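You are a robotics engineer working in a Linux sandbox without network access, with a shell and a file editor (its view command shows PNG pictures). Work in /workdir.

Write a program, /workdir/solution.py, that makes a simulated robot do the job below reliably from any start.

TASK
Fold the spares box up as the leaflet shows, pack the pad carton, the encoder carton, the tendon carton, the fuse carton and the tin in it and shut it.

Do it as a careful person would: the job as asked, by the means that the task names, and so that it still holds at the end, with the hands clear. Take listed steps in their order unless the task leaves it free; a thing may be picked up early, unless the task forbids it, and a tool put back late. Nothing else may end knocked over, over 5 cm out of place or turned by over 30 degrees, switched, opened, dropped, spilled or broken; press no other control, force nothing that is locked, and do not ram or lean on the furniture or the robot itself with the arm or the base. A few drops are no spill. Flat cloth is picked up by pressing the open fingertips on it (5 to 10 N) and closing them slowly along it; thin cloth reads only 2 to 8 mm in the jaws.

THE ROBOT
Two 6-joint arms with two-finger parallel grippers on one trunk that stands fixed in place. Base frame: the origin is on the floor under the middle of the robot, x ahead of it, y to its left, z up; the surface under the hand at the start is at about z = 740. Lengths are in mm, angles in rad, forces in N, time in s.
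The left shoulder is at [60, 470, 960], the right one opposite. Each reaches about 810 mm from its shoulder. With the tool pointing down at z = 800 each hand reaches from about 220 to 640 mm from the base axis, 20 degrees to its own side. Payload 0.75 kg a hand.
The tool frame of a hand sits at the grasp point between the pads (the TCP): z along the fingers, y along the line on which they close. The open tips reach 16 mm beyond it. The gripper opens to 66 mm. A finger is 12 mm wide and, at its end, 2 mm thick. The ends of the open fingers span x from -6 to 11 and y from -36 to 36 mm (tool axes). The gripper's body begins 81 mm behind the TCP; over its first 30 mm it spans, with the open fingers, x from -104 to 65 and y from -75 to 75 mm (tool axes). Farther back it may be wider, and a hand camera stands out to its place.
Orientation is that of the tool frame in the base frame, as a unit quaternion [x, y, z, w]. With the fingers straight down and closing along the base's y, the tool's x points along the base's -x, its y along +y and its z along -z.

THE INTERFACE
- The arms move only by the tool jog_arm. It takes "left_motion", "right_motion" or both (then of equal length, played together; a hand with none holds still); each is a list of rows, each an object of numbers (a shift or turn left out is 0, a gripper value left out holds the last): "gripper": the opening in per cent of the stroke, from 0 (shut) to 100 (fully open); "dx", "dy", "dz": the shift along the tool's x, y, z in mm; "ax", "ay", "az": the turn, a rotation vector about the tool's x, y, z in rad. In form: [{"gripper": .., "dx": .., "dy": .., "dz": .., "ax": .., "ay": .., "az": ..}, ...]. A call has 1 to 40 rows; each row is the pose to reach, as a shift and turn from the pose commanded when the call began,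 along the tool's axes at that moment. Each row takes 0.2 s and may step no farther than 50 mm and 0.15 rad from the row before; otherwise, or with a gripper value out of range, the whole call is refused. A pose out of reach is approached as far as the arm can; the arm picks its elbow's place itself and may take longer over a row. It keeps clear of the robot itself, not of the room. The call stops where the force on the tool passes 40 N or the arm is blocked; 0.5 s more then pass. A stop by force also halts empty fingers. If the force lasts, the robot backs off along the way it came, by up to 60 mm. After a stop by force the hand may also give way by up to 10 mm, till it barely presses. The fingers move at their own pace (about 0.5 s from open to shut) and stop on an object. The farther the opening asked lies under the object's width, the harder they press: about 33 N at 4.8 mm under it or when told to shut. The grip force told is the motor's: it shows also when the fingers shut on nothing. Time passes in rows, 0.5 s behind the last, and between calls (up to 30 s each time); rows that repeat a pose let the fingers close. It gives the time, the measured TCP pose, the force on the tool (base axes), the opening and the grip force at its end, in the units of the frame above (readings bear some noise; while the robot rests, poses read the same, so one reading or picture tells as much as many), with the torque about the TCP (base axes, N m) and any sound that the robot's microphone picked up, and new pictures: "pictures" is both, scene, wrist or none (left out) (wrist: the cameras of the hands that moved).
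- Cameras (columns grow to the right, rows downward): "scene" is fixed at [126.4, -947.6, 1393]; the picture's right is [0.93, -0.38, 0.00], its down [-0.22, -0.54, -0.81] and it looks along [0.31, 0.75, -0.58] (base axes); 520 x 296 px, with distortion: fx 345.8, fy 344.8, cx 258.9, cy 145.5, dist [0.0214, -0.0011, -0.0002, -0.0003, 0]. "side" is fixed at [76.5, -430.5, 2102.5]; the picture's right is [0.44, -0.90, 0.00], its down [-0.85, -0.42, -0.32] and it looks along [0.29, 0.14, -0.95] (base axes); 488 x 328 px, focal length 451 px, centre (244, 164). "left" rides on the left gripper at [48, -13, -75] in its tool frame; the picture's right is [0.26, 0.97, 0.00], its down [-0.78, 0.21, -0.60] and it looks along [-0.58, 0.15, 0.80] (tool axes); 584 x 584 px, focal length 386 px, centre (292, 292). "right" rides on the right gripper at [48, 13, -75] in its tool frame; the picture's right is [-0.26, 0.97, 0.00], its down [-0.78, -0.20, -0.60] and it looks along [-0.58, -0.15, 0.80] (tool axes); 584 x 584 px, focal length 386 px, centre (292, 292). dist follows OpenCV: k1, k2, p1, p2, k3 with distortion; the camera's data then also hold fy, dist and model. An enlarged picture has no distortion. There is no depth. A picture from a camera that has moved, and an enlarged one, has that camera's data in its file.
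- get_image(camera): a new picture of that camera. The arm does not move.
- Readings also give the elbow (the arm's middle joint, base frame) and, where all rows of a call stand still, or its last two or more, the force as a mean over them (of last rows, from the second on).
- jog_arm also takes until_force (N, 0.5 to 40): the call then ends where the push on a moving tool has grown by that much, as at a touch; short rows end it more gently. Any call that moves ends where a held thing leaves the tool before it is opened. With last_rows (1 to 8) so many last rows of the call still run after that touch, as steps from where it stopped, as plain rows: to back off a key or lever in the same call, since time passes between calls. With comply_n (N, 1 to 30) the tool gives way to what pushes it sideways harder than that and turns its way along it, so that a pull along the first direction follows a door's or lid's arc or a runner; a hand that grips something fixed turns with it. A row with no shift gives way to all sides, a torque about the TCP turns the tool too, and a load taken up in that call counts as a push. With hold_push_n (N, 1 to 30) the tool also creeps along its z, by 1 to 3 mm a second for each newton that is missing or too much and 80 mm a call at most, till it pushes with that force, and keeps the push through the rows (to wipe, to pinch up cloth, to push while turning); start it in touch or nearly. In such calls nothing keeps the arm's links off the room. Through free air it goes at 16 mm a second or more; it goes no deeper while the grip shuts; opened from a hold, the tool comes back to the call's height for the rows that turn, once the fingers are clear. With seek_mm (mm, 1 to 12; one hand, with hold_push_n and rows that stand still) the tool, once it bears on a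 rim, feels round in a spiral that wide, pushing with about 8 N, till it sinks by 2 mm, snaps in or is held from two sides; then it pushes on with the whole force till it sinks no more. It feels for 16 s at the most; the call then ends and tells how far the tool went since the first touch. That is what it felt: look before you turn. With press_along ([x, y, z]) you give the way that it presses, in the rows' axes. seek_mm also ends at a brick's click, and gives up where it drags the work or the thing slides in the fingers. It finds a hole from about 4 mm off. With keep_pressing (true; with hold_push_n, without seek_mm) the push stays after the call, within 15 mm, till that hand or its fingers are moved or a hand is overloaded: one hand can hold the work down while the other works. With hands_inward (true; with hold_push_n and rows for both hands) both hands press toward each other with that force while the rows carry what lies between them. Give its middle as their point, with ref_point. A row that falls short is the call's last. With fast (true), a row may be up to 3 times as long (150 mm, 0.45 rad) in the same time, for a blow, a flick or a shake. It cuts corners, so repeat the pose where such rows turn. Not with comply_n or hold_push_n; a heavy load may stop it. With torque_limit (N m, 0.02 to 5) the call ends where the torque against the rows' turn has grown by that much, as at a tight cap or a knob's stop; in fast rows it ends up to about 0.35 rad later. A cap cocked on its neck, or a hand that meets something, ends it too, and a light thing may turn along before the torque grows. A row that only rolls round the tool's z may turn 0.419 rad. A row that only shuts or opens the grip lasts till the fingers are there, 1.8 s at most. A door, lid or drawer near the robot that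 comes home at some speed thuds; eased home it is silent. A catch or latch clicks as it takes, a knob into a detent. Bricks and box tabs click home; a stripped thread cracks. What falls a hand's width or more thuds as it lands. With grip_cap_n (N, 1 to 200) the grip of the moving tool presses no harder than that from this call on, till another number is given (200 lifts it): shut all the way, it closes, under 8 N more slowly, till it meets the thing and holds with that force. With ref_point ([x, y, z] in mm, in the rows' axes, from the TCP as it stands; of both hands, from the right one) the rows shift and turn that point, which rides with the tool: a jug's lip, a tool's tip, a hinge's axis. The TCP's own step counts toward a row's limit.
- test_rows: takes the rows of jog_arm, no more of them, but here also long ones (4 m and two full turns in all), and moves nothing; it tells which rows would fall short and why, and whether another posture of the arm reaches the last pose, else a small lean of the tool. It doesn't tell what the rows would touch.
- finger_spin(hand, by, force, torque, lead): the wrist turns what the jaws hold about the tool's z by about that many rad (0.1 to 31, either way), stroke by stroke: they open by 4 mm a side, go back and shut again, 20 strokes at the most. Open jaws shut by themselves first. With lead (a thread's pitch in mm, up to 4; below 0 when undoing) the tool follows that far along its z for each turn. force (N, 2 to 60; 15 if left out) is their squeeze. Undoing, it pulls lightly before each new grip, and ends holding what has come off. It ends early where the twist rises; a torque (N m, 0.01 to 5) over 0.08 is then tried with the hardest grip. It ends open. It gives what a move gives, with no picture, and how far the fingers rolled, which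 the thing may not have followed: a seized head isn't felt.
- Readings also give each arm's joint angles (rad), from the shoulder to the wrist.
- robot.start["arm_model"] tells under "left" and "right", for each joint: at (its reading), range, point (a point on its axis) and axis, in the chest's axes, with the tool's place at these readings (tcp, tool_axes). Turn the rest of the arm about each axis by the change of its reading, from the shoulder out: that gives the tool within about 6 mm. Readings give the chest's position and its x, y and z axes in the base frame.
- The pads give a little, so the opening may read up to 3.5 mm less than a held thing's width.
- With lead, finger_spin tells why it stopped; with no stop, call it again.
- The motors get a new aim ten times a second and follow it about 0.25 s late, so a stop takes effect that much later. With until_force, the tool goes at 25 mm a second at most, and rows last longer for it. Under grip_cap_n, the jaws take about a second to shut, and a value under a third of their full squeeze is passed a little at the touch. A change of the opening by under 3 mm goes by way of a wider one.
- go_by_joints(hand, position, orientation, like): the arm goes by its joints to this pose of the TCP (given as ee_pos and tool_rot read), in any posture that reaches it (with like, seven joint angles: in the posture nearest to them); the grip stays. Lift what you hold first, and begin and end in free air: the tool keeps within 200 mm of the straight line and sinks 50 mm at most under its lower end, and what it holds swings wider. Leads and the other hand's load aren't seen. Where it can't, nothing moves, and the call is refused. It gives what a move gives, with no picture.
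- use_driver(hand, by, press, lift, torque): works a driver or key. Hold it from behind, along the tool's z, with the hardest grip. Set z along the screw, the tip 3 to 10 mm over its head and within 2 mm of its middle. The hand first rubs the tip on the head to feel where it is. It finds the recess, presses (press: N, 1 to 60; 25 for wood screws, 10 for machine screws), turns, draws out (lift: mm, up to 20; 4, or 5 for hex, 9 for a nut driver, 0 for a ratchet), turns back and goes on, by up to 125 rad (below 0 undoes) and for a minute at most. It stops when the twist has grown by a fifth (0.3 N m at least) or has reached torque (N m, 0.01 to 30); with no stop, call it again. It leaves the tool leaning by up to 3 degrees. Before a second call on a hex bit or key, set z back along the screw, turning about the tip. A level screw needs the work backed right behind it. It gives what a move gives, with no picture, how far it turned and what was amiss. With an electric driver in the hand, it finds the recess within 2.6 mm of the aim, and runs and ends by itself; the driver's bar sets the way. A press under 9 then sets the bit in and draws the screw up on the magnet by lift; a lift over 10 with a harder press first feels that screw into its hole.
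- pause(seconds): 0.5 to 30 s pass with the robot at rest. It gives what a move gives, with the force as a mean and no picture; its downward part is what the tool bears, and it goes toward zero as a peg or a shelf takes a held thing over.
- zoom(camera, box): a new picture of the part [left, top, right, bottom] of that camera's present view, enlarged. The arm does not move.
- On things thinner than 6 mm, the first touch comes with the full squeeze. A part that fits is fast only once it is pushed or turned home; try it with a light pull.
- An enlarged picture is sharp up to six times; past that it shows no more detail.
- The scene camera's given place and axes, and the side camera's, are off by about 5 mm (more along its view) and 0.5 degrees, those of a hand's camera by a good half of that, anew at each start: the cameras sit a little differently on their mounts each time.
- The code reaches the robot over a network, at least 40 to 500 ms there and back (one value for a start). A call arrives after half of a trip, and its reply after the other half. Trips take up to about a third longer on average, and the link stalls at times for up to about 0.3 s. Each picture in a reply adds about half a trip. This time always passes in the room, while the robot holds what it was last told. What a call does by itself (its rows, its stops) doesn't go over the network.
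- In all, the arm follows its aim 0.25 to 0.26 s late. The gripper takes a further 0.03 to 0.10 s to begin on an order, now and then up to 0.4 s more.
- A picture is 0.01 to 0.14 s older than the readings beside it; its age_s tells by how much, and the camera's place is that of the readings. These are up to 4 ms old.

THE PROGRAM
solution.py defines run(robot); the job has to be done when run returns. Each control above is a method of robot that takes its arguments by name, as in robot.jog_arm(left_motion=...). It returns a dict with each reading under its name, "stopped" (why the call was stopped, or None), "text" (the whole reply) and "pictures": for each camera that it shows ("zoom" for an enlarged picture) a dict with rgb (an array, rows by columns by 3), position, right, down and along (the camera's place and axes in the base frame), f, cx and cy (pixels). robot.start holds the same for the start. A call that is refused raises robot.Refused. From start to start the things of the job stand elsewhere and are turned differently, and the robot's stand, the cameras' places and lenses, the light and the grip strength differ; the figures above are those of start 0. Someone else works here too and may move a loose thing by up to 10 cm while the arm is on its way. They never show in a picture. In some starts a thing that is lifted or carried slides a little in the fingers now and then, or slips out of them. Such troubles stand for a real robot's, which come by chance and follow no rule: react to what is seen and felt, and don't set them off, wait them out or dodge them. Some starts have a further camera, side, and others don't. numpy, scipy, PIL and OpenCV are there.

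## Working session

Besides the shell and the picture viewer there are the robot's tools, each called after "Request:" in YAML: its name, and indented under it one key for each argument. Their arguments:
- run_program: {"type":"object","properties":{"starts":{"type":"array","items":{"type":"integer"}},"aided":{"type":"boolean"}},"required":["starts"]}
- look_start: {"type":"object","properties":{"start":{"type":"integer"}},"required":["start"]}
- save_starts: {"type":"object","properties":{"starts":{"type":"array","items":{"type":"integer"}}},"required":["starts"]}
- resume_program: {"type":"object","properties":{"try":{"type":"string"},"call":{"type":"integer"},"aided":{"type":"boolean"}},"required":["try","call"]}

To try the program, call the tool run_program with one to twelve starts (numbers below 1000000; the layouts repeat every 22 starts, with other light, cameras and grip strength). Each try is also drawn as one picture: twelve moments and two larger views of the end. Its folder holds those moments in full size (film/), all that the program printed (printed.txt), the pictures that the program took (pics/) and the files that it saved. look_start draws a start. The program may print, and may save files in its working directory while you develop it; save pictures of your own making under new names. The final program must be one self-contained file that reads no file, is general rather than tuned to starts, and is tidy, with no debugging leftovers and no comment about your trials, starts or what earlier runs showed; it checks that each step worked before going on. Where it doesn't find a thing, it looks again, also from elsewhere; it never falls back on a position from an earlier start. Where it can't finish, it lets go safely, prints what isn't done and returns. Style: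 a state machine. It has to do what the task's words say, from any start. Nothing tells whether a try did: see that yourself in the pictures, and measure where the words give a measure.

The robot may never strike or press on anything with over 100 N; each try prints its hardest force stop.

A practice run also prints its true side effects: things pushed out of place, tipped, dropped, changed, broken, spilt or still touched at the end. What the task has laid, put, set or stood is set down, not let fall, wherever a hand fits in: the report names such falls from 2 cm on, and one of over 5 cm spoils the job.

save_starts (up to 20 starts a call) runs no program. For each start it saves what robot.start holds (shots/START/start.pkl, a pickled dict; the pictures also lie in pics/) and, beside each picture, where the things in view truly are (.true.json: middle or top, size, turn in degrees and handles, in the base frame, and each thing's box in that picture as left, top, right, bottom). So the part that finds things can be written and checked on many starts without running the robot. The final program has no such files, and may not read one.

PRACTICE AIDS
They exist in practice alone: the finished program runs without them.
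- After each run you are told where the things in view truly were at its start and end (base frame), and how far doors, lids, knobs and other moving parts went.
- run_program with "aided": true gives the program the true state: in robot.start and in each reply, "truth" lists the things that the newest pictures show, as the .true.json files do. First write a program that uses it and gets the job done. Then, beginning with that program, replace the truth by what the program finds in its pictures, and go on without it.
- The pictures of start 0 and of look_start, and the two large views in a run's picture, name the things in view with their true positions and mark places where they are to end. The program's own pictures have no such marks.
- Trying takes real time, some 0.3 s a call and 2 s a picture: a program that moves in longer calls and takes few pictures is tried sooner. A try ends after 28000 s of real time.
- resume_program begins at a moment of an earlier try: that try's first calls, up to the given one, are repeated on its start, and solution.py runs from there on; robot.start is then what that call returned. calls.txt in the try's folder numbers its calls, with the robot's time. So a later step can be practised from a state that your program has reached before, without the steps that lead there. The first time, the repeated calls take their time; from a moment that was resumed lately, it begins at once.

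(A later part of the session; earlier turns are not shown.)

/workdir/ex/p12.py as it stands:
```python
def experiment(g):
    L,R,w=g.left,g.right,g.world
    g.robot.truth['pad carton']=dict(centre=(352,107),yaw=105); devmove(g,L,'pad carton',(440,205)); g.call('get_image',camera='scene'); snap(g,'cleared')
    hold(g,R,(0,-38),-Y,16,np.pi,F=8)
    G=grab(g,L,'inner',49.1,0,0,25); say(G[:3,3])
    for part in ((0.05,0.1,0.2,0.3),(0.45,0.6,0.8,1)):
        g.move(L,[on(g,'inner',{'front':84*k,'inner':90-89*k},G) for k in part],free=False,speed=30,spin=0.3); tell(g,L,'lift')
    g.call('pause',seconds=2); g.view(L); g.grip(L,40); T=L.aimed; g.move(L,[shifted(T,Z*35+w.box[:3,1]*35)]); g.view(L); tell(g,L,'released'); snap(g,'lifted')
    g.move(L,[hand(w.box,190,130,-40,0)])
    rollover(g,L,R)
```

```bash
cd /workdir && cat runs/036*/say.txt | sed 's/np.int64//g; s/left back ear=[0-9.]*//; s/right back ear=[0-9.]*//'; python3 tools/ov.py 036
```

```text
242 item at [-17.3 231.1   0.2] d [-3.6  0.8 -4.8] r [ 0.5  0.4 -0. ] w=38.8 g=31.0 F=8 | inner wall=24.9 wall top=1.2   front wall=0.7 right front ear=83.4 left front ear=82.6 | box [377.0, -119.0, 742.0] -176.0 tilt 0
== snap 246 cleared t=None
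249 hold at [ -1.9 -40.    5.2] d [-1.9 -2.   1.3] r [ 0.1  0.1 -0.2] w=0.0 g=24.2 F=21 |   left side=83.5 right side=73.6 left front ear=82.6 right front ear=83.3 front wall=0.6 | box [378.0, -118.0, 741.0] -176.0 tilt 0
   look 47 53 [ 4.3  1.6 -0.2]
255 raised at [  0.1 143.4  36.7] d [ 0.1 -1.   3.8] r [-0.1 -0.3 -0.4] w=2.3 g=11.8 F=20 | inner wall=79.5 wall top=9.8   left front ear=82.6 right front ear=83.3 left side=83.5 | box [379.0, -118.0, 741.0] -176.0 tilt 0
[  0.  175.7   1.2]
256 lift at [  0.5 142.4  51.8] d [ 0.5  2.7 -5.4] r [0.5 0.2 0. ] w=2.3 g=11.5 F=13 | inner wall=63.8 wall top=8.5  front wall=15.4  left front ear=82.6 right front ear=83.3 left side=83.5 | box [379.0, -118.0, 741.0] -176.0 tilt 0
257 lift at [ 1.2 98.4 92.3] d [1.2 3.  2.3] r [0.4 0.  0. ] w=2.4 g=31.2 F=23 | inner wall=13.1 wall top=-2.4   front wall=77.9 left front ear=87.2 right front ear=85.4 left side=81.9 | box [379.0, -118.0, 741.0] -176.0 tilt 0
262 released at [ -0.1 132.7 120.6] d [-0.1  2.3 -4.4] r [0.4 0.3 0.4] w=39.9 g=None F=0 |   inner wall=35.7 left side=81.9 wall top=1.4 right side=73.1 front wall=41.0 left front ear=82.7 | box [379.0, -118.0, 741.0] -176.0 tilt 0
== snap 262 lifted t=None
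264 outside at [ -0.3 177.1  34.3] d [-0.3 -0.8 -1.3] r [ 0.4  0.2 -0. ] w=65.9 g=0.1 F=9 | inner wall=35.7 wall top=1.4   front wall=41.0 left side=81.9 right side=73.1 left front ear=82.7 | box [379.0, -118.0, 741.0] -176.0 tilt 0
265 f1=90 at [ 2.5 90.  63.5] d [ 2.5  1.2 -1.3] r [0.2 0.1 0.3] w=65.8 g=0.1 F=14 | wall top=4.0 inner wall=45.8 front wall=82.8  left front ear=88.0  right front ear=87.0 left side=80.8 | box [379.0, -118.0, 741.0] -176.0 tilt 0
266 psi=70 at [ 2.7 69.2 55.8] d [ 2.7 -0.8  1.8] r [-0.2 -0.2  0.4] w=54.5 g=1.2 F=8 | wall top=7.3 inner wall=60.9 front wall=87.9 left front ear=89.2   right front ear=93.1 left side=80.8 | box [379.0, -118.0, 741.0] -176.0 tilt 0
267 psi=110 at [ 3.9 63.1 52.4] d [ 3.9 -5.5 16. ] r [-1.2 -0.5  0.1] w=46.7 g=3.4 F=25 | wall top=10.6 inner wall=68.0 front wall=93.8 left front ear=117.4   right front ear=104.7 left side=79.9 | box [379.0, -118.0, 741.0] -176.0 tilt 0
269 psi=140 at [ 4.1 62.9 53.2] d [ 4.1 -9.6 28.7] r [-2.6 -1.2 -0. ] w=41.6 g=20.0 F=31 | inner wall=79.7 wall top=6.2 front wall=93.5 left front ear=113.5   right front ear=104.8 left side=79.8 | box [379.0, -118.0, 741.0] -176.0 tilt 0
== snap 270 psi140 t=None
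274 dragged at [ 5.5 61.2 51.9] d [  5.5 -11.3  26. ] r [-3.  -1.4  0.6] w=36.0 g=7.1 F=15 | wall top=5.7 inner wall=87.8 front wall=92.3 left front ear=102.4 right front ear=104.2 left side=79.7 right side=79.5   | box [366.0, -99.0, 741.0] -176.0 tilt 0
275 psi=170 at [ 5.5 63.3 53. ] d [  5.5 -17.1  36.2] r [-4.4 -1.8  0.5] w=30.0 g=30.4 F=19 | wall top=1.7 inner wall=96.9 front wall=91.8 left front ear=99.6 right front ear=102.7 left side=80.7 right side=81.3   | box [366.0, -99.0, 741.0] -176.0 tilt 0
276 shut at [ 5.4 72.  52.4] d [  5.4 -11.2  34.4] r [-3.3 -1.5  0.4] w=15.4 g=30.8 F=20 | inner wall=113.5 front wall=90.9 left front ear=94.7 right front ear=97.7 left side=83.8 right side=85.2   | box [366.0, -98.0, 741.0] -176.0 tilt 0
[]
== snap 277 squeezed t=None
279 free at [ 1.8 84.3 88.6] d [1.8 1.1 0.6] r [-0.1 -0.2  0. ] w=40.1 g=0.0 F=6 | inner wall=67.8 wall top=1.5 front wall=54.2 left front ear=83.5 right front ear=83.4 left side=83.7 right side=73.7   | box [363.0, -102.0, 741.0] -175.0 tilt 0
== snap 280 end t=None
246 scene; 251 left; 259 left; 262 left; 268 left; 270 left; 277 left; 280 left; 
```

```bash
cd /workdir && wc -l src/*.py ex/lib1.py ex/p12.py tools/*.py
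```

```text
   86 src/a_geom.py
  239 src/b_arm.py
   69 src/c_box.py
  247 src/d_vision.py
   92 src/e_rig.py
   92 src/z_dev.py
  218 ex/lib1.py
   10 ex/p12.py
   17 tools/cal.py
   30 tools/cal2.py
    4 tools/fake.py
   34 tools/ffit.py
   17 tools/geo.py
   15 tools/id.py
   19 tools/kfit.py
   35 tools/kin.py
   17 tools/lag.py
    5 tools/lay.py
   16 tools/lean.py
    4 tools/lib.py
   22 tools/m2.py
   16 tools/maps.py
   12 tools/mos.py
   18 tools/ov.py
   12 tools/plot.py
   23 tools/rect.py
    7 tools/rl.py
   18 tools/stiff.py
   12 tools/stiff2.py
   10 tools/summ.py
    7 tools/t1.py
   18 tools/tipchk.py
   16 tools/tips.py
    9 tools/tv.py
   64 tools/vis0.py
 1530 total
```

```bash
cd /workdir && cat src/a_geom.py src/b_arm.py
```

```text
"""Folds the spares box as its leaflet shows, packs the four cartons and the tin, and shuts it.

Lengths are in mm. A pose is a 4 x 4 matrix; a hand's pose is that of the point midway between
its fingertips. The box frame lies on the table under the middle of the box's floor, with y
toward the front wall and z up.
"""
import cv2
import numpy as np
from scipy.ndimage import map_coordinates
from scipy.spatial.transform import Rotation

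X, Y, Z = np.eye(3)
TABLE = 740.0


# ---------------------------------------------------------------- geometry

def vec(*values):
    return np.array(values, float)


def unit(v):
    return v / np.linalg.norm(v, axis=-1, keepdims=True)


def sind(degrees):
    return np.sin(np.radians(degrees))


def cosd(degrees):
    return np.cos(np.radians(degrees))


def wrap(angle):
    return (angle + np.pi) % (2 * np.pi) - np.pi


def rot(rotvec):
    return cv2.Rodrigues(np.asarray(rotvec, float))[0]


def rotvec(matrix):
    return Rotation.from_matrix(matrix).as_rotvec()


def pose(position=(0, 0, 0), axes=np.eye(3)):
    out = np.eye(4)
    out[:3, :3], out[:3, 3] = axes, position
    return out


def turn(axis, angle, point=(0, 0, 0)):
    """The rigid motion that turns by `angle` (rad) about `axis` through `point`."""
    axes = rot(axis * angle)
    return pose(point - axes @ point, axes)


def hand_pose(position, along, across):
    """A pose with the fingers pointing `along` and closing, as nearly as may be, `across`."""
    z = unit(along)
    y = unit(across - z * (across @ z))
    return pose(position, np.column_stack([np.cross(y, z), y, z]))


def carry(frame, points):
    return np.asarray(points, float) @ frame[:3, :3].T + frame[:3, 3]


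def shifted(frame, shift):
    return pose(shift) @ frame


def blend(a, b, share):
    spin = rotvec(a[:3, :3].T @ b[:3, :3])
    return pose(a[:3, 3] + share * (b[:3, 3] - a[:3, 3]), a[:3, :3] @ rot(share * spin))


def apart(a, b):
    """The distance (mm) and the angle (rad) between two poses."""
    return np.linalg.norm(a[:3, 3] - b[:3, 3]), np.linalg.norm(rotvec(a[:3, :3].T @ b[:3, :3]))


class Trouble(Exception):
    """A step did not go as it should."""


# ---------------------------------------------------------------- the arms

TIP = pose((3.6, 0, 16))                                   # the fingertips' middle, seen from the TCP
STROKE = 66.0                                              # the fingers' widest opening
JOINTS = [0, 1, 3, 4, 5, 6]                                # the readings that are real joints
PLAY = vec(3.0, 15.0, 9.5, 3.0, 4.5, 2.5) * 1e-3           # half of each joint's dead band, rad
SAG = vec(0, 2.3, 1.7, 0, 0, 0) * 1e-3                     # rad per N m of the arm's weight
STIFFNESS = vec(75, 220, 170, 60, 100, 10)                 # N m per rad
JOINT_STEP = vec(0.10, 0.08, 0.11, 0.13, 0.13, 0.25)       # rad per row in free travel
FORWARD = np.column_stack([-Z, Y, X])                      # the tool's axes with a straight wrist


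class Arm:
    """One arm's kinematics, and what it was last told.

    Joint vectors are true angles: the motors' readings plus `zero`, which is found from pictures.
    """

    def __init__(self, start, name):
        model = start["arm_model"][name]
        points = np.array(model["point"]) + start["chest position"]
        self.name = name
        self.sign = model["axis"][0][2]
        self.limits = np.array(model["range"])[JOINTS]
        self.shoulder = points[1]
        upper = points[3] - points[1]
        self.upper = np.linalg.norm(upper)
        self.fore = np.linalg.norm(points[5] - points[3])
        self.hand = np.linalg.norm(np.add(model["tcp"], start["chest position"]) - points[5])
        heading = rot(Z * self.sign * model["at"][0]) @ X
        self.crank = np.arctan2(upper @ heading, upper[2]) - model["at"][1]
        self.zero = np.zeros(6)
        self.bias = np.zeros(6)         # lag that sag and dead band leave unexplained
        self.drive = np.zeros(6)        # the side of its dead band on which each joint is driven
        self.effort = np.zeros(6)       # how far each joint is commanded beyond its goal, to push
        self.told = None                # the TCP pose that the robot takes as commanded
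        self.opening = STROKE
        self.read(start)
        self.goal = self.joints

    def read(self, reply):
        self.tcp = pose(reply[self.name + "_ee_pos"],
                        Rotation.from_quat(reply[self.name + "_tool_rot"]).as_matrix())
        self.motors = np.array(reply[self.name + "_joint angles"])[JOINTS]
        self.width = reply[self.name + "_grip_width"]
        for _ in range(2):              # the pose is read more finely than the angles
            tip, axes, points = self.chain(self.motors)
            wanted = self.tcp @ TIP
            jacobian = np.vstack([np.cross(axes, tip[:3, 3] - points).T / 0.1, axes.T / 0.001])
            miss = np.r_[(wanted - tip)[:3, 3] / 0.1, rotvec(wanted[:3, :3] @ tip[:3, :3].T) / 0.001]
            self.motors += np.linalg.solve(jacobian.T @ jacobian + np.eye(6) / 0.001 ** 2, jacobian.T @ miss)

    @property
    def joints(self):
        return self.motors + self.zero

    @property
    def pose(self):
        return self.fk(self.joints)

    @property
    def aimed(self):
        return self.fk(self.goal)

    def chain(self, q):
        """The hand's pose, and each joint's axis and a point on it."""
        base = rot(Z * self.sign * q[0])
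        elbow = self.shoulder + base @ rot(Y * (q[1] + self.crank)) @ Z * self.upper
        fore = base @ rot(Y * (q[1] + q[2] - np.pi / 2))
        wrist = elbow + fore[:, 0] * self.fore
        bent = fore @ rot(X * self.sign * q[3]) @ rot(Y * q[4])
        tip = pose(wrist + bent[:, 0] * self.hand, bent @ rot(X * self.sign * q[5]) @ FORWARD) @ TIP
        axes = np.array([Z * self.sign, base[:, 1], base[:, 1], fore[:, 0] * self.sign,
                         bent[:, 1], bent[:, 0] * self.sign])
        return tip, axes, np.array([self.shoulder, self.shoulder, elbow, wrist, wrist, wrist])

    def fk(self, q):
        return self.chain(q)[0]

    def ik(self, tip, margin=0.03):
        """The joints for a hand pose, elbow up and wrist bent down; None where it is out of reach."""
        reach = carry(tip, -TIP[:3, 3] - Z * self.hand) - self.shoulder
        span = np.linalg.norm(reach)
        if not 150 < span < self.upper + self.fore - 4:
            return None
        heading = np.arctan2(reach[1], reach[0])
        lift = np.arccos((self.upper ** 2 + span ** 2 - self.fore ** 2) / (2 * self.upper * span))
        bend = np.arccos((span ** 2 - self.upper ** 2 - self.fore ** 2) / (2 * self.upper * self.fore))
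        q1 = np.arccos(reach[2] / span) - lift - self.crank
        q2 = bend + self.crank
        m = (rot(Z * heading) @ rot(Y * (q1 + q2 - np.pi / 2))).T @ tip[:3, :3] @ FORWARD.T
        q = vec(self.sign * heading, q1, q2, self.sign * np.arctan2(m[1, 0], -m[2, 0]),
                np.arccos(np.clip(m[0, 0], -1, 1)), self.sign * np.arctan2(m[0, 1], m[0, 2]))
        motors = q - self.zero
        inside = (motors > self.limits[:, 0] + margin).all() and (motors < self.limits[:, 1] - margin).all()
        return q if inside and q[4] > 0.2 else None

    def solve(self, tip):
        q = self.ik(tip, margin=0.0)
        if q is None:
            raise Trouble(f"the {self.name} hand can't reach {np.round(tip[:3, 3])}")
        return q

    def sag(self, q):
        """How far the arm's weight turns each joint from its command."""
        tip, axes, points = self.chain(q)
        shoulder, elbow, wrist = points[1:4]
        outer = 0.73 * (0.3 * elbow + 0.7 * wrist) + 0.72 * (0.55 * wrist + 0.45 * tip[:3, 3])
        inner = 0.8 * (0.28 * shoulder + 0.72 * elbow)
        lever = np.cross(axes[1], Z) * 9.81e-3
        return SAG * vec(0, (inner + outer - 2.25 * shoulder) @ lever, (outer - 1.45 * elbow) @ lever, 0, 0, 0)

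    def command(self, q):
        """The TCP pose to command so that the joints come to rest at q."""
        drive = np.clip(self.drive + self.effort / PLAY * 6, -1, 1)
        return self.fk(q - self.zero - self.sag(q) - self.bias + PLAY * drive + self.effort) @ pose(-TIP[:3, 3])

    def pushing(self, q, force, point):
        """The effort with which the hand, at the joints q, exerts the force at the point."""
        _, axes, pivots = self.chain(q)
        return np.cross(axes, point - pivots) @ force * 1e-3 / STIFFNESS

    def line(self, poses, speed, spin):
        """Joint vectors, one a row, that lead from the last goal straight through the poses."""
        out, here, q = [], self.aimed, self.goal
        for there in poses:
            length, angle = apart(here, there)
            count = max(1, int(np.ceil(max(length / speed, angle / spin) * 5 - 1e-6)))
            for i in range(1, count + 1):
                following = self.solve(blend(here, there, i / count))
                if np.abs(following - q).max() > 1.0:
                    raise Trouble(f"the {self.name} wrist would have to flip")
                out += self.sweep(q, following)
                q = following
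            here = there
        return out

    def track(self, steps):
        """Rows for (pose, opening) or (pose, opening, force, point at which the hand exerts it)."""
        rows = []
        for there, opening, *push in steps:
            q = self.solve(there)
            rows.append((q, opening, self.pushing(q, *push) if push else np.zeros(6)))
        return rows

    @staticmethod
    def sweep(start, end):
        """Joint vectors, one a row, that lead evenly from start to end."""
        count = max(1, int(np.ceil(np.abs((end - start) / JOINT_STEP).max())))
        return list(start + np.outer(np.arange(1, count + 1) / count, end - start))


class Hands:
    """Moves the arms, making up for their joints' sag and dead band."""

    def __init__(self, robot):
        self.robot = robot
        self.left, self.right = Arm(robot.start, "left"), Arm(robot.start, "right")
        self.reply = robot.start

    def call(self, control, **arguments):
        self.reply = getattr(self.robot, control)(**arguments)
        for arm in (self.left, self.right):
            if arm.name + "_ee_pos" in self.reply:
                arm.read(self.reply)
        return self.reply

    def anchor(self, arm):
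        """Makes the commanded pose known, by commanding the pose that the arm is in."""
        arm.goal, arm.drive, arm.effort = arm.joints, np.zeros(6), np.zeros(6)
        arm.told = arm.command(arm.goal)
        try:
            self.call("go_by_joints", hand=arm.name, position=arm.told[:3, 3].tolist(),
                      orientation=Rotation.from_matrix(arm.told[:3, :3]).as_quat().tolist())
        except self.robot.Refused:
            pass

    def play(self, tracks, free=True, **options):
        """Plays {arm: [(joints, opening, effort), ...]} row by row; `free` tells that nothing is touched."""
        length = max(map(len, tracks.values()))
        steps = {}
        for arm, track in tracks.items():
            if arm.told is None:
                self.anchor(arm)
            last = arm.joints if free else arm.goal
            steps[arm] = []
            for q, opening, arm.effort in track + [track[-1]] * (length - len(track)):
                arm.drive = np.clip(arm.drive + (q - last) / 0.002, -1, 1)
                steps[arm].append((arm.command(q), opening))
                last = q
            arm.goal, arm.opening, _ = track[-1]
        rows = {arm: [] for arm in tracks}
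        for i in range(length):
            before = {arm: rows[arm][-1][0] if i else arm.told for arm in tracks}
            parts = int(max(max(np.divide(apart(before[arm], steps[arm][i][0]), (48, 0.145))) for arm in tracks)) + 1
            for arm in tracks:
                target, opening = steps[arm][i]
                rows[arm] += [(blend(before[arm], target, k / parts), opening) for k in range(1, parts + 1)]
        total = len(next(iter(rows.values())))
        for first in range(0, total, 40):
            motion = {}
            for arm in tracks:
                origin = np.linalg.inv(arm.told)
                motion[arm.name + "_motion"] = [self.row(origin @ target, opening)
                                                for target, opening in rows[arm][first:first + 40]]
                arm.told = rows[arm][first:first + 40][-1][0]
            reply = self.call("jog_arm", **motion, **options)
            if reply["stopped"] or "out of reach" in reply["text"]:
                for arm in tracks:
                    arm.told, arm.goal = None, arm.joints
                raise Trouble(reply["stopped"] or next(l for l in reply["text"].split("\n") if "out of reach" in l))

    @staticmethod
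    def row(step, opening):
        values = [*step[:3, 3], *rotvec(step[:3, :3]), np.clip(100 * opening / STROKE, 0, 100)]
        return dict(zip(("dx", "dy", "dz", "ax", "ay", "az", "gripper"), map(float, values)))

    def move(self, arm, poses, opening=None, speed=120.0, spin=0.6, free=True, **options):
        """Leads one hand straight through the poses, at `speed` mm and `spin` rad a second at most."""
        opening = arm.opening if opening is None else opening
        self.play({arm: [(q, opening, np.zeros(6)) for q in arm.line(poses, speed, spin)]}, free, **options)

    def follow(self, arm, steps, **options):
        """Leads one hand, in touch with its work, through (pose, opening[, force, point]), one a row."""
        self.play({arm: arm.track(steps)}, False, **options)

    def settle(self, arm, within=0.8, tries=4):
        """In free air, corrects the hand until it is that near its goal."""
        for _ in range(tries):
            miss = arm.joints - arm.goal
            if apart(arm.pose, arm.aimed)[0] < within and np.abs(miss).max() < 0.012:
                break
            arm.bias += 0.5 * np.clip(miss, -0.012, 0.012) * (np.abs(arm.drive) > 0.9)
            self.play({arm: [(arm.goal, arm.opening, arm.effort)]})

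    def grip(self, arm, opening, **options):
        self.play({arm: [(arm.goal, opening, arm.effort)] * 2}, False, **options)
```

```bash
cd /workdir && cat ex/lib1.py ex/p12.py
```

```text
def begin(g):
    st=g.robot.start; L,R,w=g.left,g.right,g.world
    vs=[View(st['pictures']['scene']),View(st['pictures']['right'],R),View(st['pictures']['left'],L)]
    w.x[:3],sc=find_blank(vs)
    for v in vs: g.observe([v])
    g.travel({L:g.rest(L)}); g.calibrate(R,7); g.fly(R,g.rest(R)); g.calibrate(L,6); g.fly(L,g.rest(L))
    say((w.x[:3]-truebox(g))*[1,1,57],np.degrees(L.zero),np.degrees(R.zero)); snap(g,'cal')

def look(g,arm,tag=''):
    s=where(g,arm); v=g.view(arm); say(tag,s,'\n     ',angles(g,False)); return v

def crease(g,name,station):
    """frame on the table under the crease: y = way out, z up"""
    _,point,way,_=PANELS[name]; along=np.cross(way,Z)
    return g.world.box@pose(point*(1,1,0)+np.abs(along)*station,np.column_stack([along,way,Z]))

def hand(C,y,z,lean,roll,finger=0.0):
    """lean>0: body leans inward (-y); finger: the point given is this far inward of the middle"""
    h=hand_pose((0,y,z),vec(0,sind(lean),-cosd(lean)),Y)
    return C@shifted(h,h[:3,1]*finger)@turn(Z,roll)


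TN={('side',1):'left side',('side',-1):'right side','inner':'inner wall','rim':'wall top','front':'front wall','back':'back wall','lid':'lid','flap':'lid flap',('wing',1):'left lid wing',('wing',-1):'right lid wing',
    ('ear',1,1):'left front ear',('ear',-1,1):'right front ear',('ear',1,-1):'left back ear',('ear',-1,-1):'right back ear'}
def now(g,name): return g.robot.truth.get(TN[name],{}).get('now',0)
def sync(g):
    """dev: take the creases from truth"""
    for n in CREASES: g.world.expect(n,now(g,n),0.3)

def pinch(g,arm,name,W,station,roll,phi,top,a=11,F=15,cap=12,final=None,bias=2,hold=0):
    C=crease(g,name,station); w=g.world
    def S(t,o,cmd=None,f=F,z=0,b=0):
        return (hand(C,-a,2.5+z+2*max(0,sind(t)),t,roll,o/2),o if cmd is None else cmd,-Z*f-C[:3,1]*b,carry(C,(0,-a,2.5)))
    reach=a+W*cosd(phi)+0.087*W*sind(phi); op=min(66,reach+4); t0=-3.2 if phi<4 else 0
    g.fly(arm,arm.solve(S(0,op,z=75)[0]),op); w.loosen(3); sync(g); g.observe([g.view(arm)]); C=crease(g,name,station)
    g.move(arm,[S(t0,op,z=10)[0]]); g.settle(arm,1.5,2)
    g.follow(arm,[S(t0,op,z=z,f=f) for z,f in ((6,0),(3,0),(1,0),(0,F/3),(0,F*2/3))])
    g.follow(arm,[S(t0,o,op-9) for o in (op-2,op-4,op-4)],grip_cap_n=cap); tell(g,arm,'shut')
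    e=arm.width; a=e/2-(np.linalg.inv(C)@arm.pose)[1,3]; h=max(0,W*sind(phi)-2)
    def width(t):
        f=np.linspace(0,150,151); E=np.c_[a+W*cosd(f),W*sind(f)]; ww=np.sqrt(np.maximum((E**2).sum(1)-h*h,1)); th=np.degrees(np.arctan2(E[:,1],E[:,0])-np.arctan2(h,ww))
        return np.interp(t,th,ww)
    ts=np.r_[t0+np.cumsum([0.5,0.5,0.7,1,1.5,2]),np.arange(t0+9,top,3.),top]
    low=width(top)-width(0)+e-6
    for part in np.array_split(ts,2):
        g.follow(arm,[S(t,width(t)-width(0)+e,low,b=bias) for t in part]); tell(g,arm,'%.0f'%part[-1])
    if final is not None:
        g.follow(arm,[S(top,o) for o in np.r_[np.arange(arm.width-4,final+3,-4),final,final]]); tell(g,arm,'final')
    if hold: g.call('pause',seconds=hold); tell(g,arm,'held')
    o=arm.width; o2=min(66,o+(8 if phi<20 else 25))
    g.follow(arm,[S(top,o,o+4,f=F/2),S(top,o,o+4,f=F/6,z=1),S(top,o+4,o+4,f=0,z=3),S(top,o2,z=8,f=0),S(top*0.8,o2,z=20,f=0)])
    g.move(arm,[S(top/2,66,z=55)[0],S(0,66,z=75)[0]],opening=66,grip_cap_n=200); tell(g,arm,'up')
    return now(g,name)

def stand(g,arm,name,W,station,roll,phi,top,hold=0):
    """grasp a partly raised panel, letting it stand up in the jaws, and fold it over to top"""
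    w=g.world; C=crease(g,name,station); h=W*sind(phi)-2; edge=W*cosd(phi)+1.25*sind(phi)
    over=lambda z: hand(C,edge+6,z,0,roll,-33)
    g.fly(arm,arm.solve(over(80)),66); w.loosen(3); sync(g); g.observe([g.view(arm)]); C=crease(g,name,station)
    g.move(arm,[over(14)]); g.move(arm,[over(4)],speed=30)
    steps=[]
    for f in np.r_[phi,phi,np.arange(phi+2,50,4),55,62,70,80,90]:
        o=h/np.tan(np.radians(min(f,89.9)))+2.5/sind(f)-0.087*h*(f<80); zt=W*sind(f)-h+2.5; yb=W*cosd(f)+1.25
        steps.append((hand(C,yb,zt,0,roll,-max(o,2.5)/2),o if f<80 else 0))
    k=len(steps)//2
    g.follow(arm,steps[:k],grip_cap_n=200); g.follow(arm,steps[k:]+steps[-1:]); tell(g,arm,'raised')
    r=W-h; H=lambda f,z=0: hand(C,r*cosd(f),1.25+r*sind(f)+z,f-90,roll)
    for t in np.linspace(90,top,3)[1:]:
        g.move(arm,[H(f) for f in np.linspace(t-(top-90)/2,t,5)],free=False,spin=0.35)
    for k in range(int(np.ceil(hold/30))): g.call('pause',seconds=min(hold,30))
    tell(g,arm,'held')
    g.move(arm,[H(f) for f in np.linspace(top,85,8)],free=False,spin=0.5)
    g.grip(arm,55); g.move(arm,[shifted(H(90),Z*55)]); tell(g,arm,'free')
    return now(g,name)

def relook(g,arm,d=8):
    g.world.loosen(d); v=g.view(arm); sync(g); m=g.observe([v]); say('   look',m,(g.world.x[:3]-truebox(g))*[1,1,57])

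def shift(g,arm,name,roll,target,station=0):
    w=g.world; C=crease(g,name,station); phi=now(g,name); y=45*cosd(phi)
    g.fly(arm,arm.solve(hand(C,y,85,0,roll)),50); relook(g,arm); C=crease(g,name,station)
    g.move(arm,[hand(C,y,14,0,roll)],speed=70); g.follow(arm,[(hand(C,y*k,14,0,roll),o) for k,o in ((1,30),(.7,15),(.3,0),(0,0),(0,0))]); tell(g,arm,'got')
    w.x[:3]=target; C=crease(g,name,station); g.move(arm,[hand(C,0,15,0,roll)],speed=60,spin=0.2); g.settle(arm,2,2); tell(g,arm,'moved')
    g.grip(arm,55); g.move(arm,[hand(C,0,85,0,roll)]); relook(g,arm)

def ear(g,arm,s,e,top,r=36,z=22):
    w=g.world; name=('ear',s,e); phi=now(g,('side',s))
    def H(f,z,out=0,roll=0,pitch=0):
        T=hand_pose((81.4*s+out*s,(83.2+r)*e,z),vec(0,-e*sind(pitch),-cosd(pitch)),X)@turn(Z,roll)
        return w.box@turn(Z,np.radians(f)*s*e,vec(81.4*s,83.2*e,0))@T
    best=None
    for pitch in (0,-12,-20):
        for roll in (0,np.pi):
            qs=[arm.ik(H(f,z,0,roll,pitch)) for f in np.linspace(0,top,8)]+[arm.ik(H(0,85,8,roll,pitch))]
            if all(q is not None for q in qs) and np.abs(np.diff(np.array(qs[:8])[:,5])).max()<1:
                c=np.abs(np.array(qs)[:,5]).max()+abs(pitch)
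                if best is None or c<best[0]: best=(c,roll,pitch)
    _,roll,pitch=best; out=40*cosd(phi); K=lambda f,z,o=0: H(f,z,o,roll,pitch)
    g.fly(arm,arm.solve(K(0,85,out)),45); relook(g,arm)
    g.move(arm,[K(0,z,out)],speed=70); g.follow(arm,[(K(0,z,out*k),o) for k,o in ((1,30),(.7,15),(.3,0),(0,0),(0,0))]); tell(g,arm,f'got {roll:.0f} {pitch}')
    for a,b in ((0,top/2),(top/2,top)):
        g.move(arm,[K(f,z) for f in np.linspace(a,b,8)],speed=50,spin=0.6,free=False); tell(g,arm,'%.0f'%b)
    g.call('pause',seconds=3); g.move(arm,[K(f,z) for f in np.linspace(top,0.6*top,5)],speed=50,spin=0.6,free=False)
    g.grip(arm,25); g.move(arm,[K(0.6*top,90)]); tell(g,arm,'free')

def wall(g,arm,n,W,station,roll,a=11,top=135):
    phi=now(g,n)
    for k in range(4):
        if phi>18: break
        phi=pinch(g,arm,n,W,station,roll,phi,44,a=a,F=15 if phi<4 else 11,cap=12 if phi<4 else 10,hold=3)
    return stand(g,arm,n,W,station,roll,phi,top,hold=3)

def over(g,arm,name,W,station,roll,phi,top,a=None,r=24,F=6,hold=3):
    """one finger pins the parent, the other pushes the raised panel over"""
    w=g.world; C=crease(g,name,station); a=a or W-5
    def S(t,o,f=F,z=0,b=0):
        return (hand(C,-a,2.5+z+2*max(0,sind(t)),t,roll,o/2),o,-Z*(f+b),carry(C,(0,-a+o*cosd(t)*b/(f+b+1e-6),2.5)))
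    def state(f,t):
        d=vec(cosd(f),sind(f)); n=vec(sind(f),-cosd(f)); root=vec(a,-1.25-2*sind(t))+1.25*n; c=vec(cosd(t),sind(t)); up=vec(-sind(t),cosd(t))
        edge=root+W*d; k=-(root@up)/(d@up) if d@up>0.05 else W
        return max(edge@c-0.087*max(0,edge@up),(root+np.clip(k,0,W)*d)@c)
    def tilt(f):
        p=vec(a+r*cosd(f)+1.25*sind(f),-2+r*sind(f)-1.25*cosd(f)); return np.degrees(np.arctan2(p[1],p[0]))
    t0=max([t for t in np.arange(0,tilt(100),1.) if state(phi,t)<60]+[0]); 
    g.fly(arm,arm.solve(S(t0,66,z=80)[0]),66); relook(g,arm,3); C=crease(g,name,station)
    g.move(arm,[S(t0,66,z=55)[0],S(t0,66,z=10)[0]],speed=70)
    g.follow(arm,[S(t0,66,z=z,f=f) for z,f in ((6,0),(3,0),(1,0),(0,F/2),(0,F))]); tell(g,arm,'down t0=%.0f need %.0f'%(t0,state(phi,t0)))
    fs=np.linspace(phi,top,14); ts=[t0+(tilt(f)-t0)*min(1,i/9) for i,f in enumerate(fs)]
    steps=[S(t0,62.5)]+[S(t,state(f,t),b=max(0,-cosd(f))*5) for f,t in zip(fs,ts)]
    g.follow(arm,steps[:8]); tell(g,arm,'%.0f'%fs[6]); g.follow(arm,steps[8:]+steps[-1:]*int(hold*5)); tell(g,arm,'%.0f t=%.0f o=%.0f'%(top,ts[-1],steps[-1][1]))
    g.follow(arm,[S(ts[-1],steps[-1][1],f=F/2),S(ts[-1],steps[-1][1],f=0,z=3)]+[S(t,state(f,t)+2,f=0,z=6) for f,t in zip(fs[::-2],ts[::-2])]+[S(t0,66,f=0,z=8)]); g.move(arm,[S(t0,66,z=80)[0]]); tell(g,arm,'up')
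    return now(g,name)

def lean_pose(B,point,toward,lean,roll=0):
    """fingers leaning `lean` degrees with the body toward `toward`; roll 0: camera below"""
    along=-Z*cosd(lean)-toward*sind(lean)
    return B@hand_pose(vec(*point),along,np.cross(along,toward*cosd(lean)-Z*sind(lean)))@turn(Z,roll)

def hold(g,arm,point,toward,lean,roll=0,F=11,opening=0):
    T=lean_pose(g.world.box,(*point,2.5+5*sind(lean)),toward,lean,roll); p=T[:3,3]
    g.fly(arm,arm.solve(shifted(T,Z*85)),opening); g.move(arm,[shifted(T,Z*10)],speed=90)
    g.follow(arm,[(shifted(T,Z*z),opening,-Z*f,p) for z,f in ((6,0),(3,0),(1,0),(0,F/3),(0,F*2/3),(0,F))]); tell(g,arm,'hold')

def unhold(g,arm):
    T=arm.pose; g.follow(arm,[(shifted(T,Z*z),arm.opening,-Z*f,T[:3,3]) for z,f in ((0,5),(1,0),(4,0))]); g.move(arm,[shifted(T,Z*85)])

def sweep(g,arm,s,e,roll,top=145,lean=20,rho=42,z=27):
    w=g.world
    def S(al,z=z):
        u=81.4-rho*sind(al)-1.25*max(0,-cosd(al)); v=83.2+rho*cosd(al)+6; o=min(66,np.interp(al,[90,125],[103,83])-u) if al>90 else 66
        return lean_pose(w.box,(s*(u+o/2),e*v,z),e*Y,lean,roll),o
    g.fly(arm,arm.solve(S(-45,85)[0]),66); relook(g,arm,3)
    g.move(arm,[S(-45)[0]],speed=90)
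    g.follow(arm,[S(al) for al in np.linspace(-45,90,14)]); tell(g,arm,'90')
    g.follow(arm,[S(al) for al in np.linspace(95,top,9)]+[S(top)]*15); tell(g,arm,'top')
    g.follow(arm,[S(al) for al in np.linspace(top,65,8)]); g.move(arm,[S(65,90)[0]]); tell(g,arm,'up')

def relook(g,arm,d=8):
    v=g.view(arm); g.world.x[:3]=truebox(g)+(3.5,1,0); g.world.loosen(2); sync(g); m=g.observe([v]); say('   look',int(m[0]),int(m[1]),(g.world.x[:3]-truebox(g))*[1,1,57])

def on(g,name,angles,G): return folded(angles,g.world.box)[name]@G
def grip_on(name,r,station,roll,pitch=0):
    _,point,way,_=PANELS[name]
    return hand_pose(point+way*r+np.abs(np.cross(way,Z))*station,-way,-Z)@turn(Y,np.radians(pitch))@turn(Z,roll)

def grab(g,arm,name,W,station,roll,phi):
    w=g.world; C=crease(g,name,station); h=W*sind(phi)-2; edge=W*cosd(phi)+1.25*sind(phi)
    over=lambda z: hand(C,edge+6,z,0,roll,-33)
    g.fly(arm,arm.solve(over(80)),66); relook(g,arm); C=crease(g,name,station)
    g.move(arm,[over(14)]); g.move(arm,[over(4)],speed=30)
    steps=[]
    for f in np.r_[phi,phi,np.arange(phi+2,50,4),55,62,70,80,90]:
        o=h/np.tan(np.radians(min(f,89.9)))+2.5/sind(f)-0.087*h*(f<80); zt=W*sind(f)-h+2.5; yb=W*cosd(f)+1.25
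        steps.append((hand(C,yb,zt,0,roll,-max(o,2.5)/2),o if f<80 else 0))
    k=len(steps)//2
    g.follow(arm,steps[:k],grip_cap_n=200); g.follow(arm,steps[k:]+steps[-1:]*2); tell(g,arm,'raised')
    return grip_on(name,W-h+1,station,roll)

def ear(g,arm,s,e,top,pitch,roll,r=44,z=32):
    w=g.world; phi=now(g,('side',s))
    def K(f,z,out=0):
        T=hand_pose((81.4*s+out*s,(83.2+r)*e,z),vec(0,e*sind(pitch),-cosd(pitch)),X)@turn(Z,roll)
        return w.box@turn(Z,np.radians(f)*s*e,vec(81.4*s,83.2*e,0))@T
    out=42*cosd(phi)
    g.fly(arm,arm.solve(K(0,85,out)),45); relook(g,arm)
    g.move(arm,[K(0,z,out)],speed=70); g.follow(arm,[(K(0,z,out*k),o) for k,o in ((1,30),(.7,15),(.3,0),(0,0),(0,0))]); tell(g,arm,f'got')
    for a,b in ((0,top/2),(top/2,top)):
        g.move(arm,[K(f,z+0.5) for f in np.linspace(a,b,8)],speed=50,spin=0.6,free=False); tell(g,arm,'%.0f'%b)
    g.call('pause',seconds=3); g.move(arm,[K(f,z) for f in np.linspace(top,0.6*top,5)],speed=50,spin=0.6,free=False)
    g.grip(arm,25); g.move(arm,[K(0.6*top,90)]); tell(g,arm,'free')

def devmove(g,arm,name,to):
    t=g.robot.truth[name]; d=rot(Z*np.radians(t['yaw']))@Y; p=vec(*t['centre'][:2],TABLE+5)+(3,1,0)
    T=pick(arm,hand_pose(p,-Z,d)); g.fly(arm,arm.solve(shifted(T,Z*70)),66); g.move(arm,[T]); g.grip(arm,0); tell(g,arm,'item')
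    U=T.copy(); U[:2,3]=to; g.move(arm,[shifted(T,Z*50),shifted(U,Z*50),shifted(U,Z*1)]); g.grip(arm,66); g.move(arm,[shifted(U,Z*80)])

def rollover(g,L,R,roll=0):
    w=g.world; C=crease(g,'front',0)
    def A(f1,psi,lean,o,r=38,z=0):
        f3=min(psi,95); f2=psi-f3
        p=carry(folded({'front':f1,'rim':f2,'inner':f3})['inner'],(0,144.4+r,0))
        y,zz=p[1]-86.6,p[2]+z
        if o is None: o=min(66,(2-y)/cosd(lean))
        return hand(C,y,zz,-lean,roll,o/2),o
    f1,psi=now(g,'front'),now(g,'inner')+now(g,'rim')
    T=A(f1-14,psi,46,66,r=36)[0]; g.move(L,[shifted(T,C[:3,1]*25+Z*25),T],opening=66); tell(g,L,'outside')
    g.follow(L,[A(f,psi,46,66,r=36) for f in np.linspace(f1-8,90,9)]); tell(g,L,'f1=90')
    g.follow(L,[A(90,p,46,None if p>55 else 66) for p in np.linspace(psi+5,70,7)]); tell(g,L,'psi=70')
    g.follow(L,[A(90,p,np.interp(p,[70,110],[46,28]),None) for p in np.linspace(76,110,7)]); tell(g,L,'psi=110'); g.view(L)
    g.follow(L,[A(90,p,np.interp(p,[110,140],[28,15]),None) for p in np.linspace(115,140,6)]); tell(g,L,'psi=140'); g.view(L)
    snap(g,'psi140')
    unhold(g,R); g.fly(R,g.rest(R)); w.x[:2]+=(-15,25); C=crease(g,'front',0)
    T,o=A(90,140,10,None); g.move(L,[T],opening=o,free=False,speed=40); tell(g,L,'dragged')
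    g.follow(L,[A(90,p,np.interp(p,[140,160],[10,0]),None) for p in np.linspace(145,170,6)]); tell(g,L,'psi=170')
    T=hand(C,-3.4,18,0,roll); g.follow(L,[(T,o) for o in (10,0,0,0)]); tell(g,L,'shut'); say([l for l in g.reply['text'].split('\n') if 'sound' in l or 'heard' in l]); g.view(L)
    snap(g,'squeezed')
    g.grip(L,40); g.move(L,[shifted(T,Z*70)]); tell(g,L,'free'); g.view(L)
def experiment(g):
    L,R,w=g.left,g.right,g.world
    g.robot.truth['pad carton']=dict(centre=(352,107),yaw=105); devmove(g,L,'pad carton',(440,205)); g.call('get_image',camera='scene'); snap(g,'cleared')
    hold(g,R,(0,-38),-Y,16,np.pi,F=8)
    G=grab(g,L,'inner',49.1,0,0,25); say(G[:3,3])
    for part in ((0.05,0.1,0.2,0.3),(0.45,0.6,0.8,1)):
        g.move(L,[on(g,'inner',{'front':84*k,'inner':90-89*k},G) for k in part],free=False,speed=30,spin=0.3); tell(g,L,'lift')
    g.call('pause',seconds=2); g.view(L); g.grip(L,40); T=L.aimed; g.move(L,[shifted(T,Z*35+w.box[:3,1]*35)]); g.view(L); tell(g,L,'released'); snap(g,'lifted')
    g.move(L,[hand(w.box,190,130,-40,0)])
    rollover(g,L,R)
```

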